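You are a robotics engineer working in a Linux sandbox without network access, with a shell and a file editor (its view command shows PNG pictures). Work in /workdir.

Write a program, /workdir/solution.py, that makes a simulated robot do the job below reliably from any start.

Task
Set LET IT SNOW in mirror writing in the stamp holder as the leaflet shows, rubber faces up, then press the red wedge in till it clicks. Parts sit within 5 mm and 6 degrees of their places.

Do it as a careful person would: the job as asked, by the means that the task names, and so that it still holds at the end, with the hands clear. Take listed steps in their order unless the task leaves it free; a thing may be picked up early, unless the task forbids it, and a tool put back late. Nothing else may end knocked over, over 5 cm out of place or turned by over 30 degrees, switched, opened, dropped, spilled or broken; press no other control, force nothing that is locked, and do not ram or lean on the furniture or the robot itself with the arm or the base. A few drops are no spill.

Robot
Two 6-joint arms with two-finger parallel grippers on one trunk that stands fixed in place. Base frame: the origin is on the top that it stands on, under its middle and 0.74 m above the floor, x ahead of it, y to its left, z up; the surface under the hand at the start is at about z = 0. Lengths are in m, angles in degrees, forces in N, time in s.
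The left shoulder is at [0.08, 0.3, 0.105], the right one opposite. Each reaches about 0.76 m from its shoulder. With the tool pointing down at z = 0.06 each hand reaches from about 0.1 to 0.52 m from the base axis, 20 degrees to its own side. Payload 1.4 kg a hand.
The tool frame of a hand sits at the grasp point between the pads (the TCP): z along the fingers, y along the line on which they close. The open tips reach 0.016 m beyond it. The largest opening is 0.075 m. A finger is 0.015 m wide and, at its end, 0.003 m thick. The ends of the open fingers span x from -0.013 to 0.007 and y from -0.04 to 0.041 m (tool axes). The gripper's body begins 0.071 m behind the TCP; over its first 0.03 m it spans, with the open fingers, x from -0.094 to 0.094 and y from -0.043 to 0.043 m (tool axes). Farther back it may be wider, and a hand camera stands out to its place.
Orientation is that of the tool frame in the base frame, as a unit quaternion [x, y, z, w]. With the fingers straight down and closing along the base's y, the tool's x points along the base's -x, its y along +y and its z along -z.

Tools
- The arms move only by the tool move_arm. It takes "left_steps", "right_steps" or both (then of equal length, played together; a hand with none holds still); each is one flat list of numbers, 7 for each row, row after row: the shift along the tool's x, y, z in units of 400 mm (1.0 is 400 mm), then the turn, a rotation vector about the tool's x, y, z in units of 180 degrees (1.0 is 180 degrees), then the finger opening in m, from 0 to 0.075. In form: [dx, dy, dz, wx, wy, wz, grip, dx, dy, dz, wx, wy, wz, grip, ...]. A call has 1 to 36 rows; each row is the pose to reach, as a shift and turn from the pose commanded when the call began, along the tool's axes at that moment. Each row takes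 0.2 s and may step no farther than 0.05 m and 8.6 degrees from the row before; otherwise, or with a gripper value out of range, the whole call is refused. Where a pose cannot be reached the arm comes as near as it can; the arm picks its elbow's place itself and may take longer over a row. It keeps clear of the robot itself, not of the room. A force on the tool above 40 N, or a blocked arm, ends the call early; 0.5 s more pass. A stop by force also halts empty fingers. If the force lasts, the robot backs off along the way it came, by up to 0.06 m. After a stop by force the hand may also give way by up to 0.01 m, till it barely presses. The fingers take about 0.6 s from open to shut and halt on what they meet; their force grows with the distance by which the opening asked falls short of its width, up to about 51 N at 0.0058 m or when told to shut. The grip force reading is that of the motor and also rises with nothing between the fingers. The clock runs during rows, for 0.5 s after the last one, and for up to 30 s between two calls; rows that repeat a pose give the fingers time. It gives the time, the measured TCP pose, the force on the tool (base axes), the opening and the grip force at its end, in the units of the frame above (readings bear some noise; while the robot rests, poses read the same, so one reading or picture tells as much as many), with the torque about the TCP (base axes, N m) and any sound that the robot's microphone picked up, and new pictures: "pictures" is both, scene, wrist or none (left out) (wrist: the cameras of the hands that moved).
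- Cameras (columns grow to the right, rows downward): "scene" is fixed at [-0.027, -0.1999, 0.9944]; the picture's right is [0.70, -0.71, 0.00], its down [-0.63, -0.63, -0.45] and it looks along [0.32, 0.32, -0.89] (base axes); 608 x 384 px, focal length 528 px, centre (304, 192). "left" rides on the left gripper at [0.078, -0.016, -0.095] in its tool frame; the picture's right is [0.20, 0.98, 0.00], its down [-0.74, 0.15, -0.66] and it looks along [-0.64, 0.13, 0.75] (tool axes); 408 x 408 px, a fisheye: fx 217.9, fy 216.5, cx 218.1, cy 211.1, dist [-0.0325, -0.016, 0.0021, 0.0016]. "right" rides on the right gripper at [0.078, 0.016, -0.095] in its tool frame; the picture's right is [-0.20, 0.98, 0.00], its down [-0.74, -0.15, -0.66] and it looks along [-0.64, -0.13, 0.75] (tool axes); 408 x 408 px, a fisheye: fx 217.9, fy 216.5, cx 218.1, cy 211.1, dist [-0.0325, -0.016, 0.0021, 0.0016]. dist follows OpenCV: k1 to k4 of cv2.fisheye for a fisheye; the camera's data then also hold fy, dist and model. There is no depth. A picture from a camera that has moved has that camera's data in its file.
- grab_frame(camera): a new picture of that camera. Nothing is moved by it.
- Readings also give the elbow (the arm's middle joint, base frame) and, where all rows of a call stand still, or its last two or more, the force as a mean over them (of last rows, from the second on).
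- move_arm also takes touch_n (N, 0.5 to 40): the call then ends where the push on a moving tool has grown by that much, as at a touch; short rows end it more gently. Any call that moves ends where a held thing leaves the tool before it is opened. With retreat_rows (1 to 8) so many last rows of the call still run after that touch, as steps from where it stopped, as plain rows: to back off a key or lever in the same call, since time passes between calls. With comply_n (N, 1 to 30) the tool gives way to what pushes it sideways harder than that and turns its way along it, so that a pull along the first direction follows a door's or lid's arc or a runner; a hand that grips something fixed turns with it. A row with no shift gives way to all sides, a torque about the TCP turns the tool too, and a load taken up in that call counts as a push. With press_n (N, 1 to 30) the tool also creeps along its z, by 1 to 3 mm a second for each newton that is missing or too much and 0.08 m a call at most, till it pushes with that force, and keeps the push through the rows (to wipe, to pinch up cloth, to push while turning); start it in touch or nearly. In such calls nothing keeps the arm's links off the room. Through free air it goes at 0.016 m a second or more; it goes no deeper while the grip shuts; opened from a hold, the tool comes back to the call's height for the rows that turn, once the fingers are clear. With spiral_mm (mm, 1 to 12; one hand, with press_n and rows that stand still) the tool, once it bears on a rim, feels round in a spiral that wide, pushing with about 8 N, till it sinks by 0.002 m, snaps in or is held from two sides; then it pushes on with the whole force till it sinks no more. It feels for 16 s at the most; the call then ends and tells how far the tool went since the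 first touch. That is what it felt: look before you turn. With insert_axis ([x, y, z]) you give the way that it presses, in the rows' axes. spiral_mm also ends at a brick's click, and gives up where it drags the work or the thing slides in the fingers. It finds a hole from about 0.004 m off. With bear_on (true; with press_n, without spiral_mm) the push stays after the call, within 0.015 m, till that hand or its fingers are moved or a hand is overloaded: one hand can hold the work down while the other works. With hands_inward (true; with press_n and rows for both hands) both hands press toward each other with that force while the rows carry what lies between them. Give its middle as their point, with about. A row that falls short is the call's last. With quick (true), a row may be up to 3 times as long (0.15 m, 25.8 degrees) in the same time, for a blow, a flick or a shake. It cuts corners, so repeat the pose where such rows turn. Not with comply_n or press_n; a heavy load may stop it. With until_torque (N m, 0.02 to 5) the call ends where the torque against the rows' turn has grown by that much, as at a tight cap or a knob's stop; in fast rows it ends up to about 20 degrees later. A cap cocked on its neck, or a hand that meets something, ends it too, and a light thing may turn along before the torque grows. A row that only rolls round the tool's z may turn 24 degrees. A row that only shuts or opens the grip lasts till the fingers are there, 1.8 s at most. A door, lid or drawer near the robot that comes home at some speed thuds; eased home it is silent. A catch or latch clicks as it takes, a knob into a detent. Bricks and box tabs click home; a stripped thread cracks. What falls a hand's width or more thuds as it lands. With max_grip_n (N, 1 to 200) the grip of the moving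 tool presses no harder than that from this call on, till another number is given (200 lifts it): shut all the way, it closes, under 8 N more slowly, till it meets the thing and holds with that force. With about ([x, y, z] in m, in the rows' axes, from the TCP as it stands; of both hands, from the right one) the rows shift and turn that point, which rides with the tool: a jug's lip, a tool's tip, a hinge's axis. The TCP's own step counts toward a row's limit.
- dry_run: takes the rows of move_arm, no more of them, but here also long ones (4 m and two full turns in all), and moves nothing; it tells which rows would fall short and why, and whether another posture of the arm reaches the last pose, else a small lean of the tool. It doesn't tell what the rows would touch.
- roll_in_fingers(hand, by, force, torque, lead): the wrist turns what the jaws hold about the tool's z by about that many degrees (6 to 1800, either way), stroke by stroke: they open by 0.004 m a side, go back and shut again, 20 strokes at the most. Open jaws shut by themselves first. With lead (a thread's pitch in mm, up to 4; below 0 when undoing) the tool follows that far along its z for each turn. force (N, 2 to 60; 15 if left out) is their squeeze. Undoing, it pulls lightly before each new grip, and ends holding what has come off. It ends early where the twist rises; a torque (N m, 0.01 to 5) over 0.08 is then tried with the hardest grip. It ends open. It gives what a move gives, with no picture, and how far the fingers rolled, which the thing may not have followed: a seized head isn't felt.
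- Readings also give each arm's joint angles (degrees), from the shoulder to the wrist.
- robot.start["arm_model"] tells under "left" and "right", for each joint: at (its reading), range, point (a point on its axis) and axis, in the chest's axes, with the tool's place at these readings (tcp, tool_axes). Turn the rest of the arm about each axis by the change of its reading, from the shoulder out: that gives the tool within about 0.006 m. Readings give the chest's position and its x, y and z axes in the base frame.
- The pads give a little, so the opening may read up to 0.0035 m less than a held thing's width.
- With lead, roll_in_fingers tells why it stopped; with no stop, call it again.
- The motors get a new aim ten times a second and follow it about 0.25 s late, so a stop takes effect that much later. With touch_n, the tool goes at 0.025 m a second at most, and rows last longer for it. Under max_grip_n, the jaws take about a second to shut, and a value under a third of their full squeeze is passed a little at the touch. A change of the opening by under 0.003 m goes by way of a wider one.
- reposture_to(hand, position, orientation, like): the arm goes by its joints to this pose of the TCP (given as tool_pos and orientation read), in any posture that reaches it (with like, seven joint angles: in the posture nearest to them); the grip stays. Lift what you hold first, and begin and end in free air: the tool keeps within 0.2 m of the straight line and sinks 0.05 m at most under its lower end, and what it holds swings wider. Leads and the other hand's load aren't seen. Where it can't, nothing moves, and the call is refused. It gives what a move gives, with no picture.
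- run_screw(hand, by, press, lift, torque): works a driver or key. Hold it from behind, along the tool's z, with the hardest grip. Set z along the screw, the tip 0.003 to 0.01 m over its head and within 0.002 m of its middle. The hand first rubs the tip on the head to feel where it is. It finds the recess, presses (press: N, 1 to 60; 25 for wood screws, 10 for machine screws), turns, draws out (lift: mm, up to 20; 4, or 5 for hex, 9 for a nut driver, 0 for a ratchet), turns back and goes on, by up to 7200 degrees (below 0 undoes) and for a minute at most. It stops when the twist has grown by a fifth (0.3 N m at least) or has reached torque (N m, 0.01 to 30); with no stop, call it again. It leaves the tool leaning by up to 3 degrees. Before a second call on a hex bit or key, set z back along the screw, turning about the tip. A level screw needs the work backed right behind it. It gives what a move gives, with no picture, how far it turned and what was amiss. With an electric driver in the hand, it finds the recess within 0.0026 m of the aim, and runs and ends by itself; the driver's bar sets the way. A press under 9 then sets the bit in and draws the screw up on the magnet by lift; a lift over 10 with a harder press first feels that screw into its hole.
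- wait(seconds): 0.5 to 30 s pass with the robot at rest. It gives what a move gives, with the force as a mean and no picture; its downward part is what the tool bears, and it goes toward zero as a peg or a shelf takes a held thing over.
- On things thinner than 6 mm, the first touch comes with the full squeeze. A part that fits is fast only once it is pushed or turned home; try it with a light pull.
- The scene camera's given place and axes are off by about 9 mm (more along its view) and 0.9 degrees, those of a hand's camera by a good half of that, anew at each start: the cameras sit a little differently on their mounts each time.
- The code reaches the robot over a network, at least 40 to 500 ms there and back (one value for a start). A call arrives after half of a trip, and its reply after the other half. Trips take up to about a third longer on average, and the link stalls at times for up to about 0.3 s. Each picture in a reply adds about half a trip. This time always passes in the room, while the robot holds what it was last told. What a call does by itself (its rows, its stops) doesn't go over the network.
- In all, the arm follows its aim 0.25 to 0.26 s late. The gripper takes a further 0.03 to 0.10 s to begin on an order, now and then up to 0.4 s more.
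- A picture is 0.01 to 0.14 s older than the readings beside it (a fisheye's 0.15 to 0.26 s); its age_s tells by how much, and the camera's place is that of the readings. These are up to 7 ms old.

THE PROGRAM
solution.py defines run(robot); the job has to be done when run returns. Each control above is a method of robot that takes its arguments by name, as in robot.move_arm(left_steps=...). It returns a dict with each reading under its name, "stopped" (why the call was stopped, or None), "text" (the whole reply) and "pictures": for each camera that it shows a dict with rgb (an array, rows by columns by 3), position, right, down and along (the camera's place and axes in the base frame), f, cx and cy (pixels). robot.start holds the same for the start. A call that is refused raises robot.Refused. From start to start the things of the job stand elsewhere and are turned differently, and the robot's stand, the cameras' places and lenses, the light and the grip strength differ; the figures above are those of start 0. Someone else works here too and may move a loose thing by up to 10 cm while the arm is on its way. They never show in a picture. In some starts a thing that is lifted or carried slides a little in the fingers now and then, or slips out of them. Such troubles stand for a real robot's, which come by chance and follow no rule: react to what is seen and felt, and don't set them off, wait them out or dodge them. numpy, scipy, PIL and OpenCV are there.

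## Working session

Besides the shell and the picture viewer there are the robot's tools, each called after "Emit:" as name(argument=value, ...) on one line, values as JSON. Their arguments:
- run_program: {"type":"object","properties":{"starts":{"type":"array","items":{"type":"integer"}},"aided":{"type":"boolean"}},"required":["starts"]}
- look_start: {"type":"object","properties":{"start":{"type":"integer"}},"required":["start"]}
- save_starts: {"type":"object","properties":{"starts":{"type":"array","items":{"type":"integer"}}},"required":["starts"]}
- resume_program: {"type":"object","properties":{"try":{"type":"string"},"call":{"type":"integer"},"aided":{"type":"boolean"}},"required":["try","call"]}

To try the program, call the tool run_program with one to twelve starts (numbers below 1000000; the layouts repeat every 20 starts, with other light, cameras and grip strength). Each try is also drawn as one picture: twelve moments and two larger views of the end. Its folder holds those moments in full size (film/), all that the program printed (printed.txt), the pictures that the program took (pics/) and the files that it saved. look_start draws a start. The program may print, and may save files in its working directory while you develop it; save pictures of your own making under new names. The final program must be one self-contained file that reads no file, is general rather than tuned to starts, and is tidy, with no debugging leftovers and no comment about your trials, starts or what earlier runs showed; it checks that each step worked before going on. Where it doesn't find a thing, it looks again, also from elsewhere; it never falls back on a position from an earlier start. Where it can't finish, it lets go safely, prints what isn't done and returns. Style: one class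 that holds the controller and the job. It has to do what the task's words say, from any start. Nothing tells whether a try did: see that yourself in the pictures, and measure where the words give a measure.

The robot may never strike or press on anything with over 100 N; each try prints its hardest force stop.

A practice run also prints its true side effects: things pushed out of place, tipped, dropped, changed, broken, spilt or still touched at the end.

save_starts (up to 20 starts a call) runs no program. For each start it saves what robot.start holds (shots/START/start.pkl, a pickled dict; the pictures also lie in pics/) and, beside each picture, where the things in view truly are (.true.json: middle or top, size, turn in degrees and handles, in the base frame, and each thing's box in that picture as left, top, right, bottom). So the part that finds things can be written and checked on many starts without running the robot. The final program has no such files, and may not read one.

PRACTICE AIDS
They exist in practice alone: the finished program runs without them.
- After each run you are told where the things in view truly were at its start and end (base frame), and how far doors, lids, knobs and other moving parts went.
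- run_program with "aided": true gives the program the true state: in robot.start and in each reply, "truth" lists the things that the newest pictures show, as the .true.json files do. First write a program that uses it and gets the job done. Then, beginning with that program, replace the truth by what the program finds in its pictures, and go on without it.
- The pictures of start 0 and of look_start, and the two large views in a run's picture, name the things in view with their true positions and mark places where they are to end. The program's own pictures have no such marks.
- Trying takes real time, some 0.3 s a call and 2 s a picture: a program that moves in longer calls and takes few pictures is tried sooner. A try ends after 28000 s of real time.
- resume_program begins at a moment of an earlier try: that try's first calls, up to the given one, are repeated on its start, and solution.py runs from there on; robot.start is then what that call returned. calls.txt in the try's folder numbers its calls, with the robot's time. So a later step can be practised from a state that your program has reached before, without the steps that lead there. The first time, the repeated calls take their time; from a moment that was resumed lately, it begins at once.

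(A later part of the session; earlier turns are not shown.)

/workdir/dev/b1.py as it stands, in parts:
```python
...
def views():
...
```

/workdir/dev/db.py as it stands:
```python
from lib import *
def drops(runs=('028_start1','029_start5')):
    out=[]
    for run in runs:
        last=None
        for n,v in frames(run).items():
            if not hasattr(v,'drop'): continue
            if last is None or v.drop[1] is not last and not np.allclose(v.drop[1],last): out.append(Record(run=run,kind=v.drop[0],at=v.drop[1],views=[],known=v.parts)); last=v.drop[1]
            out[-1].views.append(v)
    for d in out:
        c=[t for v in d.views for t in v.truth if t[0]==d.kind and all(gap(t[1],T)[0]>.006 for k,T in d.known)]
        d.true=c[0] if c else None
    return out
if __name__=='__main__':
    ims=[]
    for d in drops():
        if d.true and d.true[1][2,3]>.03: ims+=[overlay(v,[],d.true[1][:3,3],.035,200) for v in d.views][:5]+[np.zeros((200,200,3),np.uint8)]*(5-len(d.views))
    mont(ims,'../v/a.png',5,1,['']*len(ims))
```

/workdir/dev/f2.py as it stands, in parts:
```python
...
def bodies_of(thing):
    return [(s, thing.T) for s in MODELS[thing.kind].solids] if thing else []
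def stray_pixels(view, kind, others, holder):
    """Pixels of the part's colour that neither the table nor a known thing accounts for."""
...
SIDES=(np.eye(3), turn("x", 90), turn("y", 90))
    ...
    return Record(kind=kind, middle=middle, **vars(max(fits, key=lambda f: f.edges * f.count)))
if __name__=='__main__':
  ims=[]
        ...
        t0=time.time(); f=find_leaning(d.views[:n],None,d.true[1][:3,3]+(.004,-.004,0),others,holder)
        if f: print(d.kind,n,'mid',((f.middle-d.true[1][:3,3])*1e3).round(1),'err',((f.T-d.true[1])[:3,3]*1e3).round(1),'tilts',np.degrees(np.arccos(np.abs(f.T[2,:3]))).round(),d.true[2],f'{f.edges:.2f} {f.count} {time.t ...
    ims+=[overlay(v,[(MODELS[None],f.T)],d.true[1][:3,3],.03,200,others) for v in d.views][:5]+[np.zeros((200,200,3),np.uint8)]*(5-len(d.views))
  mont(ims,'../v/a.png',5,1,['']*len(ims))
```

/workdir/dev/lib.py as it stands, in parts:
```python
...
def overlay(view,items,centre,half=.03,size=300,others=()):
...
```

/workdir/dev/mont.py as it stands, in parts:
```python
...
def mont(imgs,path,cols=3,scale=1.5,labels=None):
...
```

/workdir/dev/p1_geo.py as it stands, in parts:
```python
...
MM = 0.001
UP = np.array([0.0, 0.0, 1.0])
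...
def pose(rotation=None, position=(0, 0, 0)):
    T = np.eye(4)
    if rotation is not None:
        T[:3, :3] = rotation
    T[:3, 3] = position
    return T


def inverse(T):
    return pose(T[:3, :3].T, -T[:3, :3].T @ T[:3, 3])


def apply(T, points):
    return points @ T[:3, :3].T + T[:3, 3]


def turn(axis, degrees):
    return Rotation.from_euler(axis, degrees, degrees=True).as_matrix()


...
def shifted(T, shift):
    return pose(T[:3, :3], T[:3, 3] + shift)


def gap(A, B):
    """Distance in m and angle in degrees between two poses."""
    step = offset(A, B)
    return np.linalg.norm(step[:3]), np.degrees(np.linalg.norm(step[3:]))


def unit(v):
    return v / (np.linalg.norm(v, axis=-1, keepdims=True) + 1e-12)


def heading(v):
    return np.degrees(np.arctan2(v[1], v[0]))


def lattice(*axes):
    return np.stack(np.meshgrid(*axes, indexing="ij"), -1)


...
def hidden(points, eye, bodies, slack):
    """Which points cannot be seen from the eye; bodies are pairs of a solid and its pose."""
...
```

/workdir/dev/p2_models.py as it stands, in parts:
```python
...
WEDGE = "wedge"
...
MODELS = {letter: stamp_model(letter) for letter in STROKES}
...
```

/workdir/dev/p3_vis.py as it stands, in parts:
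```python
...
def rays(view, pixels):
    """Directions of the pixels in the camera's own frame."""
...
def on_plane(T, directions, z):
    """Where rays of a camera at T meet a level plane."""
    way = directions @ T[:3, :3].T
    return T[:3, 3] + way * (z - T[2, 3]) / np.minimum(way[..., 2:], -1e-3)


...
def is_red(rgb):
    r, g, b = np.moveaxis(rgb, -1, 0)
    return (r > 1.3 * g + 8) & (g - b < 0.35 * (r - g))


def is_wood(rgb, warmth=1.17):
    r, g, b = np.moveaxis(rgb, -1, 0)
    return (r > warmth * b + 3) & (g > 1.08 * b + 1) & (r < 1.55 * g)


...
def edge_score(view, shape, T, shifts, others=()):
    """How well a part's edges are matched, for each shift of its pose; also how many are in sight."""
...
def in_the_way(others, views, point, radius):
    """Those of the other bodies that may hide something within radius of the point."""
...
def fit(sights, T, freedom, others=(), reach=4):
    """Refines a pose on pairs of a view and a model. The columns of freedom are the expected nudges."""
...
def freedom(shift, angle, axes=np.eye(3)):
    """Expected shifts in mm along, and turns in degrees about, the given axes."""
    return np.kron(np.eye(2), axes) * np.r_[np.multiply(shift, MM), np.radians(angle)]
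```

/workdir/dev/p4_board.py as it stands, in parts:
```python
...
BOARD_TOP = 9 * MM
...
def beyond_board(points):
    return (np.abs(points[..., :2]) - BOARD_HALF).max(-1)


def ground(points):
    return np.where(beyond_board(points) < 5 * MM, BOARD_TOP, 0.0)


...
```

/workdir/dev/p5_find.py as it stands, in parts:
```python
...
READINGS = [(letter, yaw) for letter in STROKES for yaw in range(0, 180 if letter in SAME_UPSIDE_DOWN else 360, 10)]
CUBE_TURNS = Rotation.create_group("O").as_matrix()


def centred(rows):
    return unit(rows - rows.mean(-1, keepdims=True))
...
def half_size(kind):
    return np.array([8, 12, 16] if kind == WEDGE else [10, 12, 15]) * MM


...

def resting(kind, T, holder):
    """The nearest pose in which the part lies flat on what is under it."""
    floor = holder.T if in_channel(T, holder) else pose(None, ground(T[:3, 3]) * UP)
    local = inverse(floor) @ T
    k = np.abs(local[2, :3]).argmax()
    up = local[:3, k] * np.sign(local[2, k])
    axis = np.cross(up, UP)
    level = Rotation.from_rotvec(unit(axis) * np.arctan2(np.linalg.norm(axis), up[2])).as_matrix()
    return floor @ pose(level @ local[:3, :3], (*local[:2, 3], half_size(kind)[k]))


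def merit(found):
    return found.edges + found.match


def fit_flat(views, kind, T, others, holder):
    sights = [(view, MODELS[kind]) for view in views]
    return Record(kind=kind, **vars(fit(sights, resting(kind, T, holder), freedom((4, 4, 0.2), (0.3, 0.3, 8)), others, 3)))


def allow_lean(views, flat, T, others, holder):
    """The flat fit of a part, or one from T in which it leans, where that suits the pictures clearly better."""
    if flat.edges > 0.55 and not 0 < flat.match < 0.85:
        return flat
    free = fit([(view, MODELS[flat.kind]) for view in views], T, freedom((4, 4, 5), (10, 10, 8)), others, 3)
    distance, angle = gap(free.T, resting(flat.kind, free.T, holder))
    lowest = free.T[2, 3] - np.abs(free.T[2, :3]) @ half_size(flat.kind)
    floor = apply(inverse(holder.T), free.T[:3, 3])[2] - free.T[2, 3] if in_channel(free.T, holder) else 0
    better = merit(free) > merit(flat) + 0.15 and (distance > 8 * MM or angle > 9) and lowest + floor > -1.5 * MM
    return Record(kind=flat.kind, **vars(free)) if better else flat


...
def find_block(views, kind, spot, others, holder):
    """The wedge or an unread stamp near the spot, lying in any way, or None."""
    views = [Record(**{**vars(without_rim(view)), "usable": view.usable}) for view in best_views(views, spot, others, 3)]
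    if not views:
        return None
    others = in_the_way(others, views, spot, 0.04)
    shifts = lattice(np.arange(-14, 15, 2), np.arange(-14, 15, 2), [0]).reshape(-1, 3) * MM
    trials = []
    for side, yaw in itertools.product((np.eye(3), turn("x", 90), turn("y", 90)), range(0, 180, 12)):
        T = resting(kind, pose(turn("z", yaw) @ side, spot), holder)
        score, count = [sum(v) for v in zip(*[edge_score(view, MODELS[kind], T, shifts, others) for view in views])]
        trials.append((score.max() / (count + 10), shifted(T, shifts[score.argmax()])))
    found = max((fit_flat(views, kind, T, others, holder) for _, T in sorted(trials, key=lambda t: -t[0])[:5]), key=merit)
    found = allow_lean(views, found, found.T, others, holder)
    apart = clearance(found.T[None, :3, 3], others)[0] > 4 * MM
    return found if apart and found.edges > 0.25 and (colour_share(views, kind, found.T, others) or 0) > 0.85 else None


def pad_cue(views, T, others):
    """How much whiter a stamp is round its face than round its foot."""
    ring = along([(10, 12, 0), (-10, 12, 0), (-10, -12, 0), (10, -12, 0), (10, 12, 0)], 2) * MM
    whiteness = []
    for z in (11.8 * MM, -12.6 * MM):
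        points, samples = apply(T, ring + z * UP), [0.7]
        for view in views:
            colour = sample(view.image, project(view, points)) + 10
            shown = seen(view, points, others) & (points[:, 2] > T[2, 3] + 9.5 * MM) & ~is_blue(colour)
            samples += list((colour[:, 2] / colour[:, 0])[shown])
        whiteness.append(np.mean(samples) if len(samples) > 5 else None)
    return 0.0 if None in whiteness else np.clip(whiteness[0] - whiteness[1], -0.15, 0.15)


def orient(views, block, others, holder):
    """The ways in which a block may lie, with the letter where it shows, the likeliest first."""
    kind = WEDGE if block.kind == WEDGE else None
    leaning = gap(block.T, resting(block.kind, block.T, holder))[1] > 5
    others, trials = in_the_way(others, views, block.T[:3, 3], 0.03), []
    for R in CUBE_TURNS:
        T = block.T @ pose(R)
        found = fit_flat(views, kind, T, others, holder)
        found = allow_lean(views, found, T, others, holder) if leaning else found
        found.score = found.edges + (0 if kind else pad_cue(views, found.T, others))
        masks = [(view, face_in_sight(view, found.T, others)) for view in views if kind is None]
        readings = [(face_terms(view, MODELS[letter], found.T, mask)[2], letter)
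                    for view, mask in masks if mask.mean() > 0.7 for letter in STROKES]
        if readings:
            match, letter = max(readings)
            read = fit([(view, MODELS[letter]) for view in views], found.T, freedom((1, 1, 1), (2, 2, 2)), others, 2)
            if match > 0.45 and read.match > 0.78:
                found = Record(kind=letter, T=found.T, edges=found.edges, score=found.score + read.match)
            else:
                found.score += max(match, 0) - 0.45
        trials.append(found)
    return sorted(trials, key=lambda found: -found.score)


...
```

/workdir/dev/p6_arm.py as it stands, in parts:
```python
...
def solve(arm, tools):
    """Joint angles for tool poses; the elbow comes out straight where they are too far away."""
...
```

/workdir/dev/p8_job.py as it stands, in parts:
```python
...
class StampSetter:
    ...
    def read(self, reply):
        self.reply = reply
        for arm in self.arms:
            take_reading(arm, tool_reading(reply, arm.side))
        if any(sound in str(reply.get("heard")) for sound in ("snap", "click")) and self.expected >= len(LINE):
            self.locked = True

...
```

View /workdir/v/a.png

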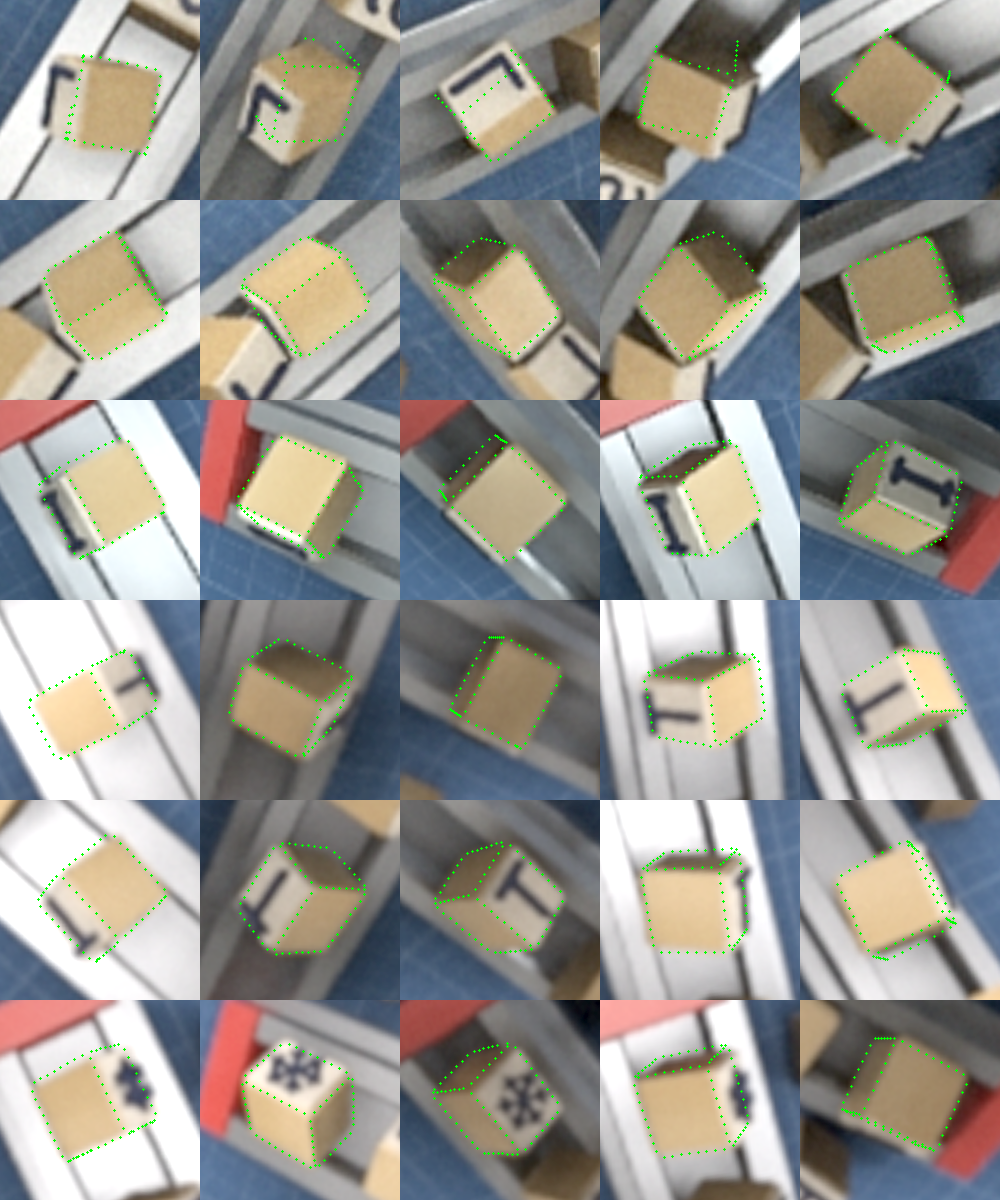

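```bash
cd /workdir/dev; cat > f3.py <<'EOF'
from f2 import *
def relief(points, bodies):
    """The height of whatever lies under each point."""
    heights = ground(points)
    for body, T in bodies:
        normals = body.planes[:, :3] @ T[:3, :3].T
        level = -((points * (1, 1, 0) - T[:3, 3]) @ normals.T + body.planes[:, 3])
        up = normals[:, 2] > -1e-6
        top = (level[..., up] / np.maximum(normals[up, 2], 1e-6)).min(-1)
        bottom = (level[..., ~up] / normals[~up, 2]).max(-1)
        heights = np.where(top > bottom, np.maximum(heights, top), heights)
    return heights
SKIN = np.array([p for p in lattice(*[np.linspace(-1, 1, 9)] * 3).reshape(-1, 3) if np.abs(p).max() == 1])
def find_leaning(views, kind, spot, others, holder, top=8):
    rows, marked = [(0.1 * np.eye(3), np.r_[spot[:2], 0.035])], []
    for view in views:
        mask = stray_pixels(view, kind, others, holder)
        ways = rays(view, view.pixels[mask]) @ view.T[:3, :3].T
        mask[mask] = near = np.linalg.norm(np.cross(rows[0][1] - view.T[:3, 3], ways), axis=1) < 0.028
        if near.sum() > 60:
            way = unit(ways[near].mean(0))
            rows.append((np.eye(3) - np.outer(way, way), view.T[:3, 3]))
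            marked.append(Record(**{**vars(view), "tensor": view.tensor * cv2.dilate(mask.astype(np.uint8), np.ones((9, 9)))[..., None]}))
    if not marked:
        return None
    middle = np.linalg.solve(sum(A for A, _ in rows), sum(A @ p for A, p in rows)) * (1, 1, 0)
    others = in_the_way(others, marked, middle + 0.03 * UP, 0.04)
    heights = relief(middle + lattice(*[np.arange(-45, 46)] * 2, [0])[:, :, 0] * MM, others)
    axes = turn("z", heading(holder.T[:, 0]))
    shifts = lattice(np.arange(-10, 11, 2), np.arange(-12, 13, 1.5), [0]).reshape(-1, 3) * MM @ axes.T
    angles = [(yaw, 0) for yaw in range(0, 180, 15)] + list(itertools.product(range(0, 360, 90), range(12, 90, 11)))
    trials = []
    for side, angle in itertools.product(SIDES, angles):
        T = pose(axes @ turn("ZX", angle) @ side, middle)
        skin = SKIN * (half_size(kind) - (1 * MM, 1 * MM, 2.5 * MM)) @ T[:3, :3].T
        cells = ((skin + shifts[:, None]) / MM + 45.5).astype(int)
        lifted = shifts + np.outer((heights[cells[..., 0], cells[..., 1]] - skin[:, 2]).max(1) + 1.5 * MM, UP)
        T, lifted = shifted(T, 0.035 * UP), lifted - 0.035 * UP
        score = sum(edge_score(view, MODELS[kind], T, lifted, others)[0] for view in marked)
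        trials.append((score.max(), shifted(T, lifted[score.argmax()])))
    sights = [(view, MODELS[kind]) for view in marked]
    fits = [fit(sights, T, freedom((3, 3, 1), (5, 5, 5)), others, 3) for _, T in sorted(trials, key=lambda t: -t[0])[:top]]
    return Record(kind=kind, middle=middle, **vars(max(fits, key=lambda f: f.edges * f.count)))
if __name__=='__main__':
  ims=[]
  for d in drops():
    if not(d.true and d.true[1][2,3]>.03): continue
    things=[Record(kind=k,T=T) for k,T in d.known]; holder=[t for t in things if t.kind=='holder'][0]
    others=[b for t in things for b in bodies_of(t)]
    for n in (1,2,3,5):
        t0=time.time(); f=find_leaning(d.views[:n],None,d.true[1][:3,3]+(.004,-.004,0),others,holder)
        if f: print(d.kind,n,'err',((f.T-d.true[1])[:3,3]*1e3).round(1),'tilts',np.degrees(np.arccos(np.abs(f.T[2,:3]))).round(),d.true[2],f'{f.edges:.2f} {f.count} {time.time()-t0:.1f}s')
    ims+=[overlay(v,[(MODELS[None],f.T)],d.true[1][:3,3],.03,200,others) for v in d.views][:5]+[np.zeros((200,200,3),np.uint8)]*(5-len(d.views))
  mont(ims,'../v/a.png',5,1,['']*len(ims))
EOF
python f3.py
```

```text
L 1 err [-1.   6.1 -4.4] tilts [89. 89.  1.] 57 0.60 53 0.8s
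L 2 err [-0.9  6.1 -4.1] tilts [90. 89.  1.] 57 0.39 116 1.0s
L 3 err [ 0.4  6.6 -4.3] tilts [78. 12. 89.] 57 0.27 195 1.3s
L 5 err [-0.5  5.9 -4.1] tilts [87. 90.  3.] 57 0.32 317 2.0s
T 1 err [ 1.9  0.2 -0.6] tilts [38. 52. 89.] 90 0.75 71 0.7s
T 2 err [0.6 0.  0.9] tilts [39. 51. 86.] 90 0.55 144 1.0s
T 3 err [1.3 0.2 0.2] tilts [39. 51. 88.] 90 0.53 214 1.4s
T 5 err [1.3 0.2 0.3] tilts [39. 51. 88.] 90 0.48 356 2.0s
I 1 err [-2.1 -2.9 -0.6] tilts [89. 80. 10.] 55 0.62 57 0.6s
I 2 err [ 0.9 -0.6 -1. ] tilts [33. 57. 89.] 55 0.43 129 1.0s
I 3 err [ 0.4 -0.4 -0.2] tilts [36. 54. 90.] 55 0.42 203 1.4s
I 5 err [ 0.9 -0.4 -0.8] tilts [34. 56. 89.] 55 0.41 333 1.9s
T 1 err [ 0.6 -1.  -0.4] tilts [89. 42. 48.] 53 0.52 57 0.6s
T 2 err [ 0.7 -0.4 -1. ] tilts [90. 41. 49.] 53 0.48 131 1.0s
T 3 err [ 0.4 -0.3 -0.5] tilts [90. 43. 47.] 53 0.46 200 1.3s
T 5 err [ 0.1 -1.2 -1. ] tilts [90. 32. 58.] 53 0.47 327 1.9s
T 1 err [ 0.5  4.  -3.2] tilts [76. 14. 90.] 56 0.52 58 0.6s
T 2 err [ 0.8  2.  -1.5] tilts [90. 81.  9.] 56 0.38 124 1.0s
T 3 err [-0.3  1.5 -1.7] tilts [32. 58. 89.] 56 0.38 200 1.4s
T 5 err [-0.6  1.6 -1.6] tilts [32. 58. 88.] 56 0.33 343 2.1s
* 1 err [ 1.1  4.7 -2.1] tilts [76. 14. 88.] 52 0.62 72 0.6s
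* 2 err [ 0.2  2.1 -1.5] tilts [36. 54. 90.] 52 0.51 131 1.0s
* 3 err [-0.6  1.5 -0.5] tilts [37. 53. 90.] 52 0.38 202 1.3s
* 5 err [-0.4  2.  -1.2] tilts [36. 54. 89.] 52 0.40 348 2.0s
```

```bash
cd /workdir/dev; python - <<'EOF'
s=open('f3.py').read()
s=s.replace('''def find_leaning(''','''def covered(view, half, T, shifts):
    """The share of the view's marked rays that meet a box, for each shift of its pose."""
    local = view.ways @ T[:3, :3]
    middle, span = ((T[:3, 3] + shifts - view.T[:3, 3]) @ T[:3, :3])[:, None] / local, half / np.abs(local)
    return ((middle - span).max(2) < (middle + span).min(2)).mean(1)
W=float(sys.argv[1]) if len(sys.argv)>1 else 100
def find_leaning(''')
s=s.replace('''**{**vars(view), "tensor"''','''**{**vars(view), "ways": ways[near][::near.sum() // 60], "tensor"''')
s=s.replace("score = sum(edge_score(view, MODELS[kind], T, lifted, others)[0] for view in marked)","score = sum(edge_score(view, MODELS[kind], T, lifted, others)[0] + W * covered(view, half, T, lifted) for view in marked)")
s=s.replace("    trials = []\n","    trials, half = [], np.abs(MODELS[kind].points).max(0)\n")
s=s.replace("key=lambda f: f.edges * f.count)","key=lambda f: f.edges * f.count + W * sum(covered(view, half, f.T, np.zeros((1, 3)))[0] for view in marked))")
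open('f3.py','w').write(s)
EOF
python f3.py 100 | cut -c1-70 > /tmp/a; python f3.py 200 | cut -c1-70 > /tmp/b; paste /tmp/a /tmp/b
```

```text
L 1 err [0.3 6.1 7.8] tilts [90. 89.  1.] 57 0.54 58 1.1s	L 1 err [-0.7  6.7  4.2] tilts [ 2. 89. 89.] 57 0.35 57 1.0s
L 2 err [-0.5  3.7 -3.4] tilts [33. 57. 90.] 57 0.29 141 1.7s	L 2 err [ 0.6  4.4 -4.8] tilts [21. 69. 88.] 57 0.33 122 1.6s
L 3 err [-1.5  4.1 -0.4] tilts [22. 68. 89.] 57 0.23 213 2.0s	L 3 err [-1.5  4.1 -0.4] tilts [22. 68. 89.] 57 0.23 213 2.3s
L 5 err [-1.4  3.6 -4.3] tilts [34. 56. 90.] 57 0.24 353 3.6s	L 5 err [-1.4  3.6 -4.3] tilts [34. 56. 90.] 57 0.24 353 3.5s
T 1 err [ 2.   0.1 -0. ] tilts [39. 51. 89.] 90 0.74 71 1.1s	T 1 err [ 2.   0.1 -0. ] tilts [39. 51. 89.] 90 0.74 71 1.1s
T 2 err [ 1.9  0.3 -0.6] tilts [38. 52. 89.] 90 0.67 143 1.9s	T 2 err [ 1.9  0.1 -0. ] tilts [38. 52. 89.] 90 0.65 143 1.7s
T 3 err [1.3 0.2 0.2] tilts [39. 51. 88.] 90 0.53 214 2.0s	T 3 err [1.9 0.1 0.4] tilts [38. 52. 90.] 90 0.55 214 2.1s
T 5 err [ 1.9  0.2 -0.1] tilts [38. 52. 87.] 90 0.53 355 3.0s	T 5 err [ 1.9  0.2 -0.1] tilts [38. 52. 87.] 90 0.53 355 3.1s
I 1 err [-0.5 -4.9 -0.3] tilts [86. 86.  6.] 55 0.58 70 0.9s	I 1 err [-0.5 -4.9 -0.3] tilts [86. 86.  6.] 55 0.58 70 0.9s
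I 2 err [ 0.5 -1.1 -1. ] tilts [42. 48. 89.] 55 0.38 131 1.4s	I 2 err [ 0.5 -1.1 -1. ] tilts [42. 48. 89.] 55 0.38 131 1.5s
I 3 err [ 0.3 -1.2 -0.7] tilts [42. 48. 90.] 55 0.39 202 1.9s	I 3 err [ 0.3 -1.2 -0.7] tilts [42. 48. 90.] 55 0.39 202 2.0s
I 5 err [ 0.2 -1.2 -0.5] tilts [41. 49. 90.] 55 0.37 346 3.1s	I 5 err [ 0.2 -1.2 -0.5] tilts [41. 49. 90.] 55 0.37 346 3.1s
T 1 err [ 0.6 -1.  -0.4] tilts [89. 42. 48.] 53 0.52 57 0.9s	T 1 err [ 0.6 -1.  -0.4] tilts [89. 42. 48.] 53 0.52 57 0.9s
T 2 err [ 3.7 -2.8 -3.2] tilts [35. 55. 87.] 53 0.41 144 1.5s	T 2 err [ 3.7 -2.8 -3.2] tilts [35. 55. 87.] 53 0.41 144 1.4s
T 3 err [ 0.4 -2.5 -2. ] tilts [90. 37. 53.] 53 0.50 201 1.9s	T 3 err [ 0.4 -2.5 -2. ] tilts [90. 37. 53.] 53 0.50 201 2.0s
T 5 err [ 0.2 -2.8 -2. ] tilts [90. 36. 54.] 53 0.48 332 3.3s	T 5 err [ 0.2 -2.8 -2. ] tilts [90. 36. 54.] 53 0.48 332 3.1s
T 1 err [-0.1  3.5 -3.1] tilts [74. 16. 89.] 56 0.56 56 1.0s	T 1 err [ 0.5  4.  -3.2] tilts [76. 14. 90.] 56 0.52 58 0.9s
T 2 err [ 0.3  1.7 -2.3] tilts [31. 59. 87.] 56 0.44 124 1.7s	T 2 err [ 0.3  1.7 -2.3] tilts [31. 59. 87.] 56 0.44 124 1.4s
T 3 err [-0.3  1.5 -1.7] tilts [32. 58. 89.] 56 0.38 200 2.3s	T 3 err [-0.3  1.5 -1.7] tilts [32. 58. 89.] 56 0.38 200 2.0s
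T 5 err [-0.6  1.6 -1.6] tilts [32. 58. 88.] 56 0.33 343 2.9s	T 5 err [-0.6  2.5 -1.5] tilts [43. 47. 89.] 56 0.30 345 2.9s
* 1 err [ 1.1  4.7 -2.1] tilts [76. 14. 88.] 52 0.62 72 0.9s	* 1 err [ 1.1  4.7 -2.1] tilts [76. 14. 88.] 52 0.62 72 0.9s
* 2 err [ 0.2  2.1 -1.5] tilts [36. 54. 90.] 52 0.51 131 1.4s	* 2 err [ 0.2  2.1 -1.5] tilts [36. 54. 90.] 52 0.51 131 1.4s
* 3 err [-0.9  1.8 -0.9] tilts [36. 54. 89.] 52 0.38 202 2.0s	* 3 err [-0.9  1.8 -0.9] tilts [36. 54. 89.] 52 0.38 202 2.0s
* 5 err [-0.4  2.  -1.2] tilts [36. 54. 89.] 52 0.40 348 3.0s	* 5 err [-0.4  1.9 -1. ] tilts [37. 53. 89.] 52 0.39 348 3.0s
```

```bash
cd /workdir/dev; sed -i 's/, "tensor": view.tensor \* cv2.dilate(mask.astype(np.uint8), np.ones((9, 9)))\[..., None\]//' f3.py; python f3.py 50 | cut -c1-70 > /tmp/a; python f3.py 150 | cut -c1-70 > /tmp/b; paste /tmp/a /tmp/b
```

```text
L 1 err [1.5 3.5 4.5] tilts [ 3. 87. 89.] 57 0.46 59 0.9s	L 1 err [1.4 4.9 9.6] tilts [47. 43. 88.] 57 0.48 62 1.0s
L 2 err [-0.2  3.8 -3.5] tilts [34. 56. 90.] 57 0.30 140 1.5s	L 2 err [-0.7  3.7 -3.3] tilts [33. 57. 90.] 57 0.31 142 1.6s
L 3 err [-1.8  4.1  0. ] tilts [21. 69. 90.] 57 0.27 213 2.0s	L 3 err [-0.7  1.8 -0.3] tilts [39. 51. 88.] 57 0.28 213 2.0s
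L 5 err [-0.6  5.7 -4.2] tilts [87. 90.  3.] 57 0.33 316 3.0s	L 5 err [-1.3  3.7 -4.2] tilts [34. 56. 89.] 57 0.26 353 3.1s
T 1 err [ 2.   0.1 -0. ] tilts [39. 51. 89.] 90 0.74 71 1.0s	T 1 err [ 2.   0.1 -0. ] tilts [39. 51. 89.] 90 0.74 71 0.9s
T 2 err [0.9 0.2 0.3] tilts [38. 52. 86.] 90 0.55 143 1.5s	T 2 err [ 1.9  0.3 -0.6] tilts [38. 52. 89.] 90 0.67 143 1.5s
T 3 err [1.2 0.2 0.3] tilts [39. 51. 87.] 90 0.52 214 2.2s	T 3 err [ 1.9  0.2 -0.3] tilts [39. 51. 90.] 90 0.55 213 2.1s
T 5 err [ 1.9  0.2 -0.2] tilts [38. 52. 88.] 90 0.54 355 3.4s	T 5 err [ 1.9  0.2 -0.2] tilts [38. 52. 88.] 90 0.54 355 3.2s
I 1 err [ 2.7 -3.1 10. ] tilts [21. 69. 88.] 55 0.58 58 0.9s	I 1 err [ 2.7 -3.1 10. ] tilts [21. 69. 88.] 55 0.58 58 0.9s
I 2 err [ 0.6 -0.4 -1.1] tilts [34. 56. 88.] 55 0.47 132 1.4s	I 2 err [ 0.6 -1.  -1.1] tilts [42. 48. 89.] 55 0.42 131 1.4s
I 3 err [ 0.3 -1.1 -0.8] tilts [42. 48. 90.] 55 0.42 202 1.9s	I 3 err [ 0.3 -1.1 -0.8] tilts [42. 48. 90.] 55 0.42 202 1.9s
I 5 err [ 0.8 -0.4 -0.9] tilts [34. 56. 89.] 55 0.47 331 3.0s	I 5 err [ 0.3 -1.2 -0.5] tilts [41. 49. 90.] 55 0.40 346 3.2s
T 1 err [ 0.3 -0.8 -0.3] tilts [88. 43. 47.] 53 0.69 59 0.9s	T 1 err [ 0.3 -0.8 -0.3] tilts [88. 43. 47.] 53 0.69 59 0.8s
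T 2 err [ 0.5 -1.  -1.2] tilts [90. 42. 48.] 53 0.50 129 1.5s	T 2 err [ 3.7 -2.8 -3.2] tilts [35. 55. 87.] 53 0.43 144 1.6s
T 3 err [ 0.3 -2.7 -1.8] tilts [90. 37. 53.] 53 0.53 200 2.0s	T 3 err [ 0.3 -2.7 -1.8] tilts [90. 37. 53.] 53 0.53 200 2.3s
T 5 err [ 0.1 -1.2 -1.1] tilts [90. 42. 48.] 53 0.49 343 3.1s	T 5 err [ 0.2 -2.8 -2. ] tilts [90. 36. 54.] 53 0.52 332 3.6s
T 1 err [-0.5  2.7  7.2] tilts [77. 13. 89.] 56 0.52 59 0.9s	T 1 err [-0.5  2.7  7.2] tilts [77. 13. 89.] 56 0.52 59 1.1s
T 2 err [-0.1  1.6 -2.1] tilts [31. 59. 88.] 56 0.48 127 1.5s	T 2 err [ 0.1  1.6 -2.2] tilts [32. 59. 88.] 56 0.49 124 1.7s
T 3 err [-0.4  1.4 -1.8] tilts [32. 58. 89.] 56 0.43 200 2.1s	T 3 err [-0.4  1.4 -1.8] tilts [32. 58. 89.] 56 0.43 200 2.5s
T 5 err [-0.6  1.4 -1.6] tilts [32. 58. 88.] 56 0.37 342 3.0s	T 5 err [-0.6  1.4 -1.6] tilts [32. 58. 88.] 56 0.37 342 3.0s
* 1 err [ 1.1  4.7 -2.2] tilts [76. 14. 88.] 52 0.62 72 1.0s	* 1 err [ 1.1  4.7 -2.2] tilts [76. 14. 88.] 52 0.62 72 0.9s
* 2 err [ 0.2  1.9 -1.3] tilts [37. 53. 89.] 52 0.57 131 1.7s	* 2 err [ 0.2  1.9 -1.3] tilts [37. 53. 89.] 52 0.57 131 1.5s
* 3 err [-0.7  1.6 -0.6] tilts [37. 53. 89.] 52 0.45 202 2.4s	* 3 err [-0.7  1.6 -0.6] tilts [37. 53. 89.] 52 0.45 202 2.0s
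* 5 err [-0.4  1.9 -1.1] tilts [36. 54. 89.] 52 0.43 349 3.2s	* 5 err [-0.4  1.9 -1.1] tilts [36. 54. 89.] 52 0.43 349 3.0s
```

View /workdir/v/a.png

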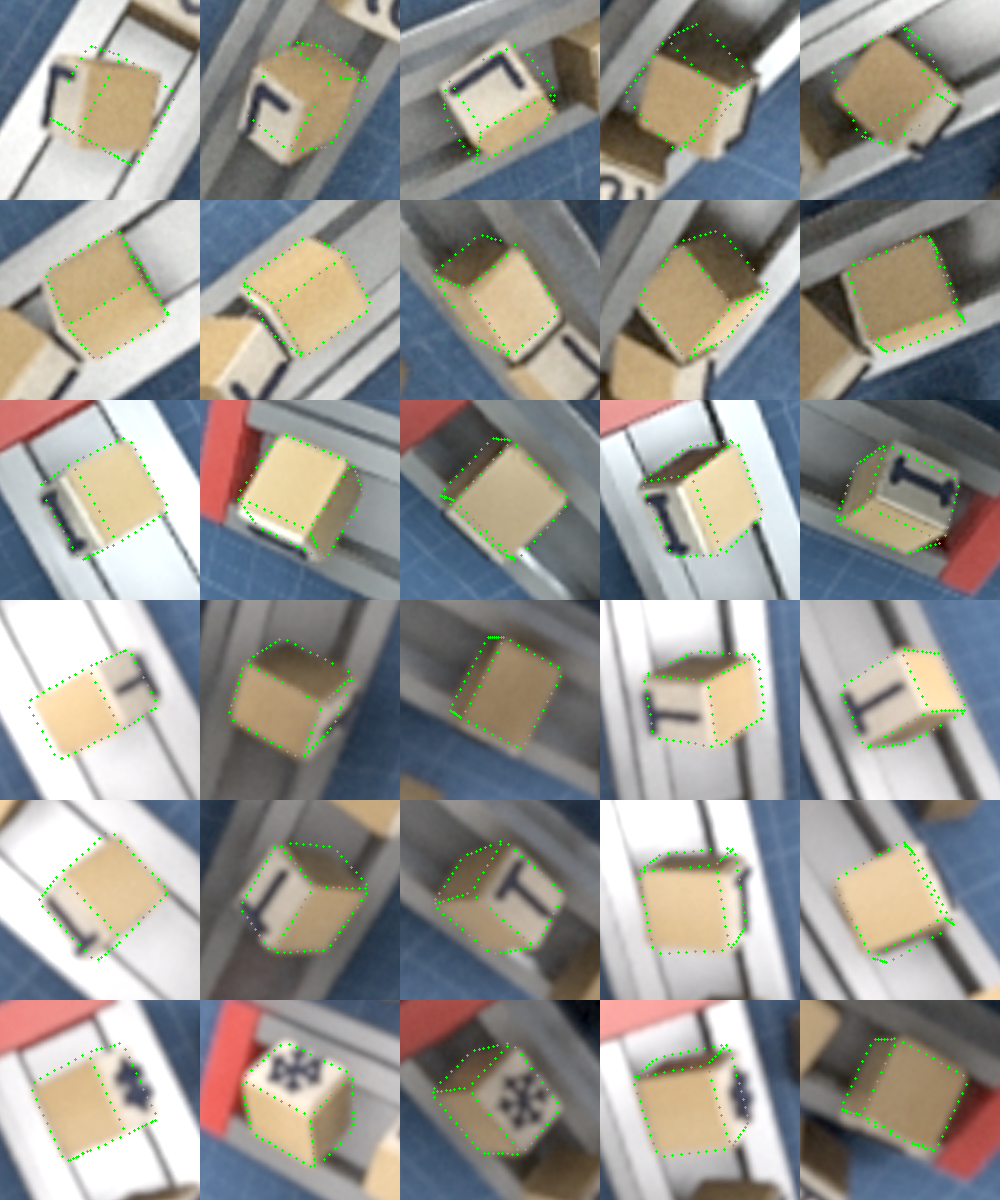

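```bash
cd /workdir/dev; python - <<'EOF'
s=open('p1_geo.py').read()
s+='''

def relief(points, bodies):
    """The height of the highest body over each point, or zero."""
    heights = np.zeros(points.shape[:-1])
    for body, T in bodies:
        normals = body.planes[:, :3] @ T[:3, :3].T
        level = (T[:3, 3] - points * (1, 1, 0)) @ normals.T - body.planes[:, 3]
        upper = normals[:, 2] > -1e-6
        top = (level[..., upper] / np.maximum(normals[upper, 2], 1e-6)).min(-1)
        bottom = (level[..., ~upper] / normals[~upper, 2]).max(-1)
        heights = np.maximum(heights, top * (top > bottom))
    return heights
'''
open('p1_geo.py','w').write(s)

s=open('p2_models.py').read()
s+='''

def bodies_of(things):
    return [(body, thing.T) for thing in things if thing for body in MODELS[thing.kind].solids]
'''
open('p2_models.py','w').write(s)

s=open('p5_find.py').read()
s=s.replace('''CUBE_TURNS = Rotation.create_group("O").as_matrix()
''','''CUBE_TURNS = Rotation.create_group("O").as_matrix()
CUBE_SKIN = np.array([p for p in lattice(*[np.linspace(-1, 1, 9)] * 3).reshape(-1, 3) if np.abs(p).max() == 1])
SIDES = (np.eye(3), turn("x", 90), turn("y", 90))
''')
s=s.replace('''def resting(kind, T, holder):''','''def beside_holder(points, holder):
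    """How far the points are outside the holder's outline."""
    return (np.abs(apply(inverse(holder.T), points)[..., :2]) - (0.135, 0.029)).max(-1) if holder else np.inf


def resting(kind, T, holder):''')
s=s.replace('''def merit(found):''','''def leans(part, holder):
    distance, angle = gap(part.T, resting(part.kind, part.T, holder))
    return distance > 6 * MM or angle > 6


def merit(found):''')
s=s.replace('''def allow_lean(''','''def fit_free(views, kind, T, others, shift, angle):
    sights = [(view, MODELS[kind]) for view in views]
    return Record(kind=kind, **vars(fit(sights, T, freedom([shift] * 3, [angle] * 3), others, 3)))


def allow_lean(''')
s=s.replace('''    free = fit([(view, MODELS[flat.kind]) for view in views], T, freedom((4, 4, 5), (10, 10, 8)), others, 3)
''','''    free = fit_free(views, flat.kind, T, others, 4, 10)
''')
s=s.replace('''    return Record(kind=flat.kind, **vars(free)) if better else flat''','''    return free if better else flat''')
s=s.replace('''itertools.product((np.eye(3), turn("x", 90), turn("y", 90)), range(0, 180, 12))''','''itertools.product(SIDES, range(0, 180, 12))''')
s=s.replace('''def pad_cue(''','''def stray_rays(view, kind, others, holder):
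    """The sight lines that show the part's colour where neither the table nor a known thing accounts for it."""
    mask = (is_red(view.image) if kind == WEDGE else is_wood(view.image, 1.28)) & (view.usable > 0)
    eye, below = view.T[:3, 3], on_plane(view.T, rays(view, view.pixels[mask]), BOARD_TOP)
    known = [(body, T) for body, T in others if T is not holder.T or kind == WEDGE and body.middle[0] > 0.1]
    stray = (beyond_board(below) < (0.1 if kind == WEDGE else -3 * MM)) | hidden(below, eye, bodies_of([holder]), -1 * MM)
    stray[stray] = ~hidden(below[stray], eye, [*view.fingers, *known], 1.5 * MM)
    mask[mask] = stray
    mask = cv2.morphologyEx(mask.astype(np.uint8), cv2.MORPH_OPEN, np.ones((4, 4))) > 0
    return rays(view, view.pixels[mask]) @ view.T[:3, :3].T


def find_stray(views, kind, others, holder):
    """A rough guess at a part that lies on or against the holder, or None."""
    best = (130 * MM ** 2, None)
    for view in views:
        ways = stray_rays(view, kind, others, holder)
        ways = ways[ways[:, 2] < -0.55]
        points = view.T[:3, 3] + ways * (0.036 - view.T[2, 3]) / ways[:, 2:]
        points = points[beside_holder(points, holder) < 0.025]
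        for seed in points[::50]:
            patch = points[np.linalg.norm(points - seed, axis=1) < 0.02]
            area = ((patch - view.T[:3, 3]) ** 2).sum() / view.focal.prod()
            if area > best[0]:
                T = pose(holder.T[:3, :3] @ SIDES[1], patch.mean(0))
                best = (area, Record(kind=kind, T=T, edges=0.25 + (beside_holder(T[:3, 3], holder) < 0), match=0.0))
    return best[1]


def covered(view, half, T, shifts):
    """The share of the view's stray sight lines that meet a box, for each shift of its pose."""
    local = view.ways @ T[:3, :3]
    middle, span = ((T[:3, 3] + shifts - view.T[:3, 3]) @ T[:3, :3])[:, None] / local, half / np.abs(local)
    return ((middle - span).max(2) < (middle + span).min(2)).mean(1)


def find_leaning(views, kind, spot, others, holder):
    """A block near the spot, lying in any way on whatever is there, or None. It takes views from several sides."""
    lines, marked = [(0.1 * np.eye(3), spot)], []
    for view in views:
        ways = stray_rays(view, kind, others, holder)
        ways = ways[np.linalg.norm(np.cross(spot - view.T[:3, 3], ways), axis=1) < 0.028]
        if len(ways) > 60:
            lines.append((np.eye(3) - np.outer(unit(ways.mean(0)), unit(ways.mean(0))), view.T[:3, 3]))
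            marked.append(Record(**vars(view), ways=ways[::len(ways) // 50]))
    if not marked:
        return None
    middle = np.linalg.solve(sum(A for A, _ in lines), sum(A @ point for A, point in lines))
    others, half = in_the_way(others, marked, middle, 0.04), np.abs(MODELS[kind].points).max(0)
    under = middle + lattice(*[np.arange(-45, 46)] * 2, [0])[:, :, 0] * MM
    heights = np.maximum(relief(under, others), ground(under)) - middle[2] + 1.5 * MM
    axes = turn("z", heading(holder.T[:, 0]))
    shifts = lattice(np.arange(-8, 9, 2), np.arange(-10, 11, 2), [0]).reshape(-1, 3) * MM @ axes.T
    trials = []
    for side, yaw, tilt in itertools.product(SIDES, range(0, 360, 15), range(0, 85, 13)):
        T = pose(axes @ turn("ZX", (yaw, tilt)) @ side, middle)
        skin = CUBE_SKIN * (half - 1 * MM) @ T[:3, :3].T
        cells = ((skin + shifts[:, None]) / MM + 45.5).astype(int)
        lifted = shifts + np.outer((heights[cells[..., 0], cells[..., 1]] - skin[:, 2]).max(1), UP)
        cover = sum(covered(view, half, T, lifted) for view in marked)
        likely = np.argsort(-cover)[:30]
        score = sum(edge_score(view, MODELS[kind], T, lifted[likely], others)[0] for view in marked) + 100 * cover[likely]
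        trials.append((score.max(), shifted(T, lifted[likely[score.argmax()]])))
    fits = [fit_free(marked, kind, T, others, 2, 5) for _, T in sorted(trials, key=lambda t: -t[0])[:16]]
    found = max(fits, key=lambda f: f.edges * f.count + 100 * sum(covered(view, half, f.T, np.zeros((1, 3))) for view in marked))
    return found if found.edges > 0.2 else None


def pad_cue(''')
s=s.replace('''    leaning = gap(block.T, resting(block.kind, block.T, holder))[1] > 5
''','')
s=s.replace('''        found = fit_flat(views, kind, T, others, holder)
        found = allow_lean(views, found, T, others, holder) if leaning else found
''','''        found = fit_free(views, kind, T, others, 2, 4) if leans(block, holder) else fit_flat(views, kind, T, others, holder)
''')
open('p5_find.py','w').write(s)
EOF
cat > f4.py <<'EOF'
from db import *
ims=[]
for d in drops():
    things=[Record(kind=k,T=T) for k,T in d.known]; holder=[t for t in things if t.kind=='holder'][0]
    others=bodies_of(things)
    g=[find_stray([v],None,others,holder) for v in d.views]
    print(d.kind,None if not d.true else (d.true[1][:3,3]*1e3).round(),[None if x is None else (tuple((x.T[:2,3]*1e3).round().astype(int).tolist()),float(x.edges)) for x in g],[find_stray([v],WEDGE,others,holder) is not None for v in d.views])
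    if g[0] is None: continue
    for vs in (d.views[1:4],d.views[1:]):
        t0=time.time(); f=find_leaning(vs,None,g[0].T[:3,3],others,holder); t1=time.time()
        o=orient(vs,f,others,holder)[0]
        for f in (f,o): print('   ',f.kind,len(vs),'err',((f.T-d.true[1])[:3,3]*1e3).round(1),'tilts',np.degrees(np.arccos(np.abs(f.T[2,:3]))).round(),d.true[2],f'{f.edges:.2f} {t1-t0:.1f}s {time.time()-t1:.1f}s')
    ims+=[overlay(v,[(MODELS[None],f.T)],d.true[1][:3,3],.03,160,others) for v in d.views][:5]+[np.zeros((160,160,3),np.uint8)]*(5-len(d.views))
mont(ims,'../v/a.png',5,1,['']*len(ims))
EOF
python f4.py
```

```text
wedge [-65.  54.  21.] [None, None, None, None, None] [False, False, False, False, False]
L [-10. -65.  39.] [((-10, -59), 1.25), ((-13, -59), 1.25), ((-15, -51), 1.25), ((-7, -62), 1.25), ((-12, -63), 1.25)] [False, False, False, False, False]
    None 3 err [0.5 0.9 0. ] tilts [31. 60. 83.] 57 0.33 4.2s 1.5s
    L 3 err [ 0.8 -0.  -0.3] tilts [36. 77. 57.] 57 0.58 4.2s 1.5s
    None 4 err [1.5 2.6 0.6] tilts [29. 62. 86.] 57 0.34 3.9s 1.1s
    None 4 err [2.1 2.7 0.4] tilts [58. 33. 86.] 57 0.20 3.9s 1.1s
T [ 22. -61.  36.] [((23, -63), 1.25), ((26, -63), 1.25), ((23, -61), 1.25), ((28, -62), 1.25), ((24, -61), 1.25)] [False, False, False, False, False]
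    None 3 err [1.2 0.3 0.2] tilts [38. 52. 86.] 90 0.47 3.2s 1.1s
    None 3 err [ 1.3  0.4 -0.2] tilts [38. 52. 86.] 90 0.51 3.2s 1.1s
    None 4 err [1.4 0.3 0.1] tilts [38. 52. 88.] 90 0.47 4.9s 1.6s
    None 4 err [ 1.7  0.3 -0.2] tilts [38. 52. 87.] 90 0.52 4.9s 1.6s
I [ 92. -59.  37.] [((90, -64), 1.25), ((90, -60), 1.25), ((90, -59), 1.25), ((91, -65), 1.25), ((92, -67), 1.25)] [False, False, False, False, False]
    None 3 err [ 0.2 -1.3 -0.2] tilts [40. 50. 90.] 55 0.44 4.0s 0.8s
    I 3 err [-0.2 -0.2 -1. ] tilts [36. 90. 54.] 55 0.67 4.0s 0.8s
    None 4 err [ 0.6 -0.5 -0.3] tilts [35. 55. 90.] 55 0.43 4.3s 1.3s
    I 4 err [-0.1 -0.2 -1.1] tilts [36. 90. 54.] 55 0.67 4.3s 1.3s
T [ -94. -207.   12.] [None, None, None, None, None] [False, False, False, False, False]
T [  4. -58.  39.] [((6, -65), 1.25), ((10, -60), 1.25), ((1, -59), 1.25), ((2, -67), 1.25), ((4, -71), 1.25)] [False, False, False, False, False]
    None 3 err [ 0.  -1.3 -1.5] tilts [90. 38. 52.] 53 0.54 3.7s 1.2s
    T 3 err [-0.  -1.3 -1.5] tilts [90. 37. 53.] 53 0.54 3.7s 1.2s
    None 4 err [ 0.1 -2.2 -2. ] tilts [89. 38. 52.] 53 0.53 4.6s 1.3s
    T 4 err [ 0.1 -1.6 -1.3] tilts [90. 37. 53.] 53 0.56 4.6s 1.3s
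T [ 51. -63.  38.] [((53, -57), 1.25), ((55, -54), 1.25), ((52, -55), 1.25), ((49, -60), 1.25), ((51, -61), 1.25)] [False, False, False, False, False]
    None 3 err [-0.7  0.6 -0.7] tilts [34. 56. 87.] 56 0.43 3.5s 1.0s
    T 3 err [-0.1  0.  -0.4] tilts [35. 85. 56.] 56 0.61 3.5s 1.0s
    None 4 err [-1.1  1.8 -0.4] tilts [30. 61. 86.] 56 0.36 4.5s 1.3s
    T 4 err [-0.3  0.3 -0.7] tilts [34. 84. 56.] 56 0.54 4.5s 1.3s
* [ 95. -63.  37.] [((94, -57), 1.25), ((93, -55), 1.25), ((97, -56), 1.25), ((93, -59), 1.25), ((95, -60), 1.25)] [False, False, False, False, False]
    None 3 err [-0.8  1.5 -0.4] tilts [37. 53. 89.] 52 0.45 4.3s 1.2s
    * 3 err [-0.2  1.  -0.4] tilts [38. 90. 52.] 52 0.58 4.3s 1.2s
    None 4 err [-0.7  1.7 -0.7] tilts [37. 53. 89.] 52 0.44 4.8s 1.6s
    * 4 err [-0.2  1.3 -0.8] tilts [38. 89. 52.] 52 0.54 4.8s 1.6s
I [-110.  -12.   24.] [None, ((-115, -27), 0.25), ((-101, -24), 0.25), ((-95, -15), 0.25), ((-98, -17), 0.25)] [False, False, False, False, False]
```

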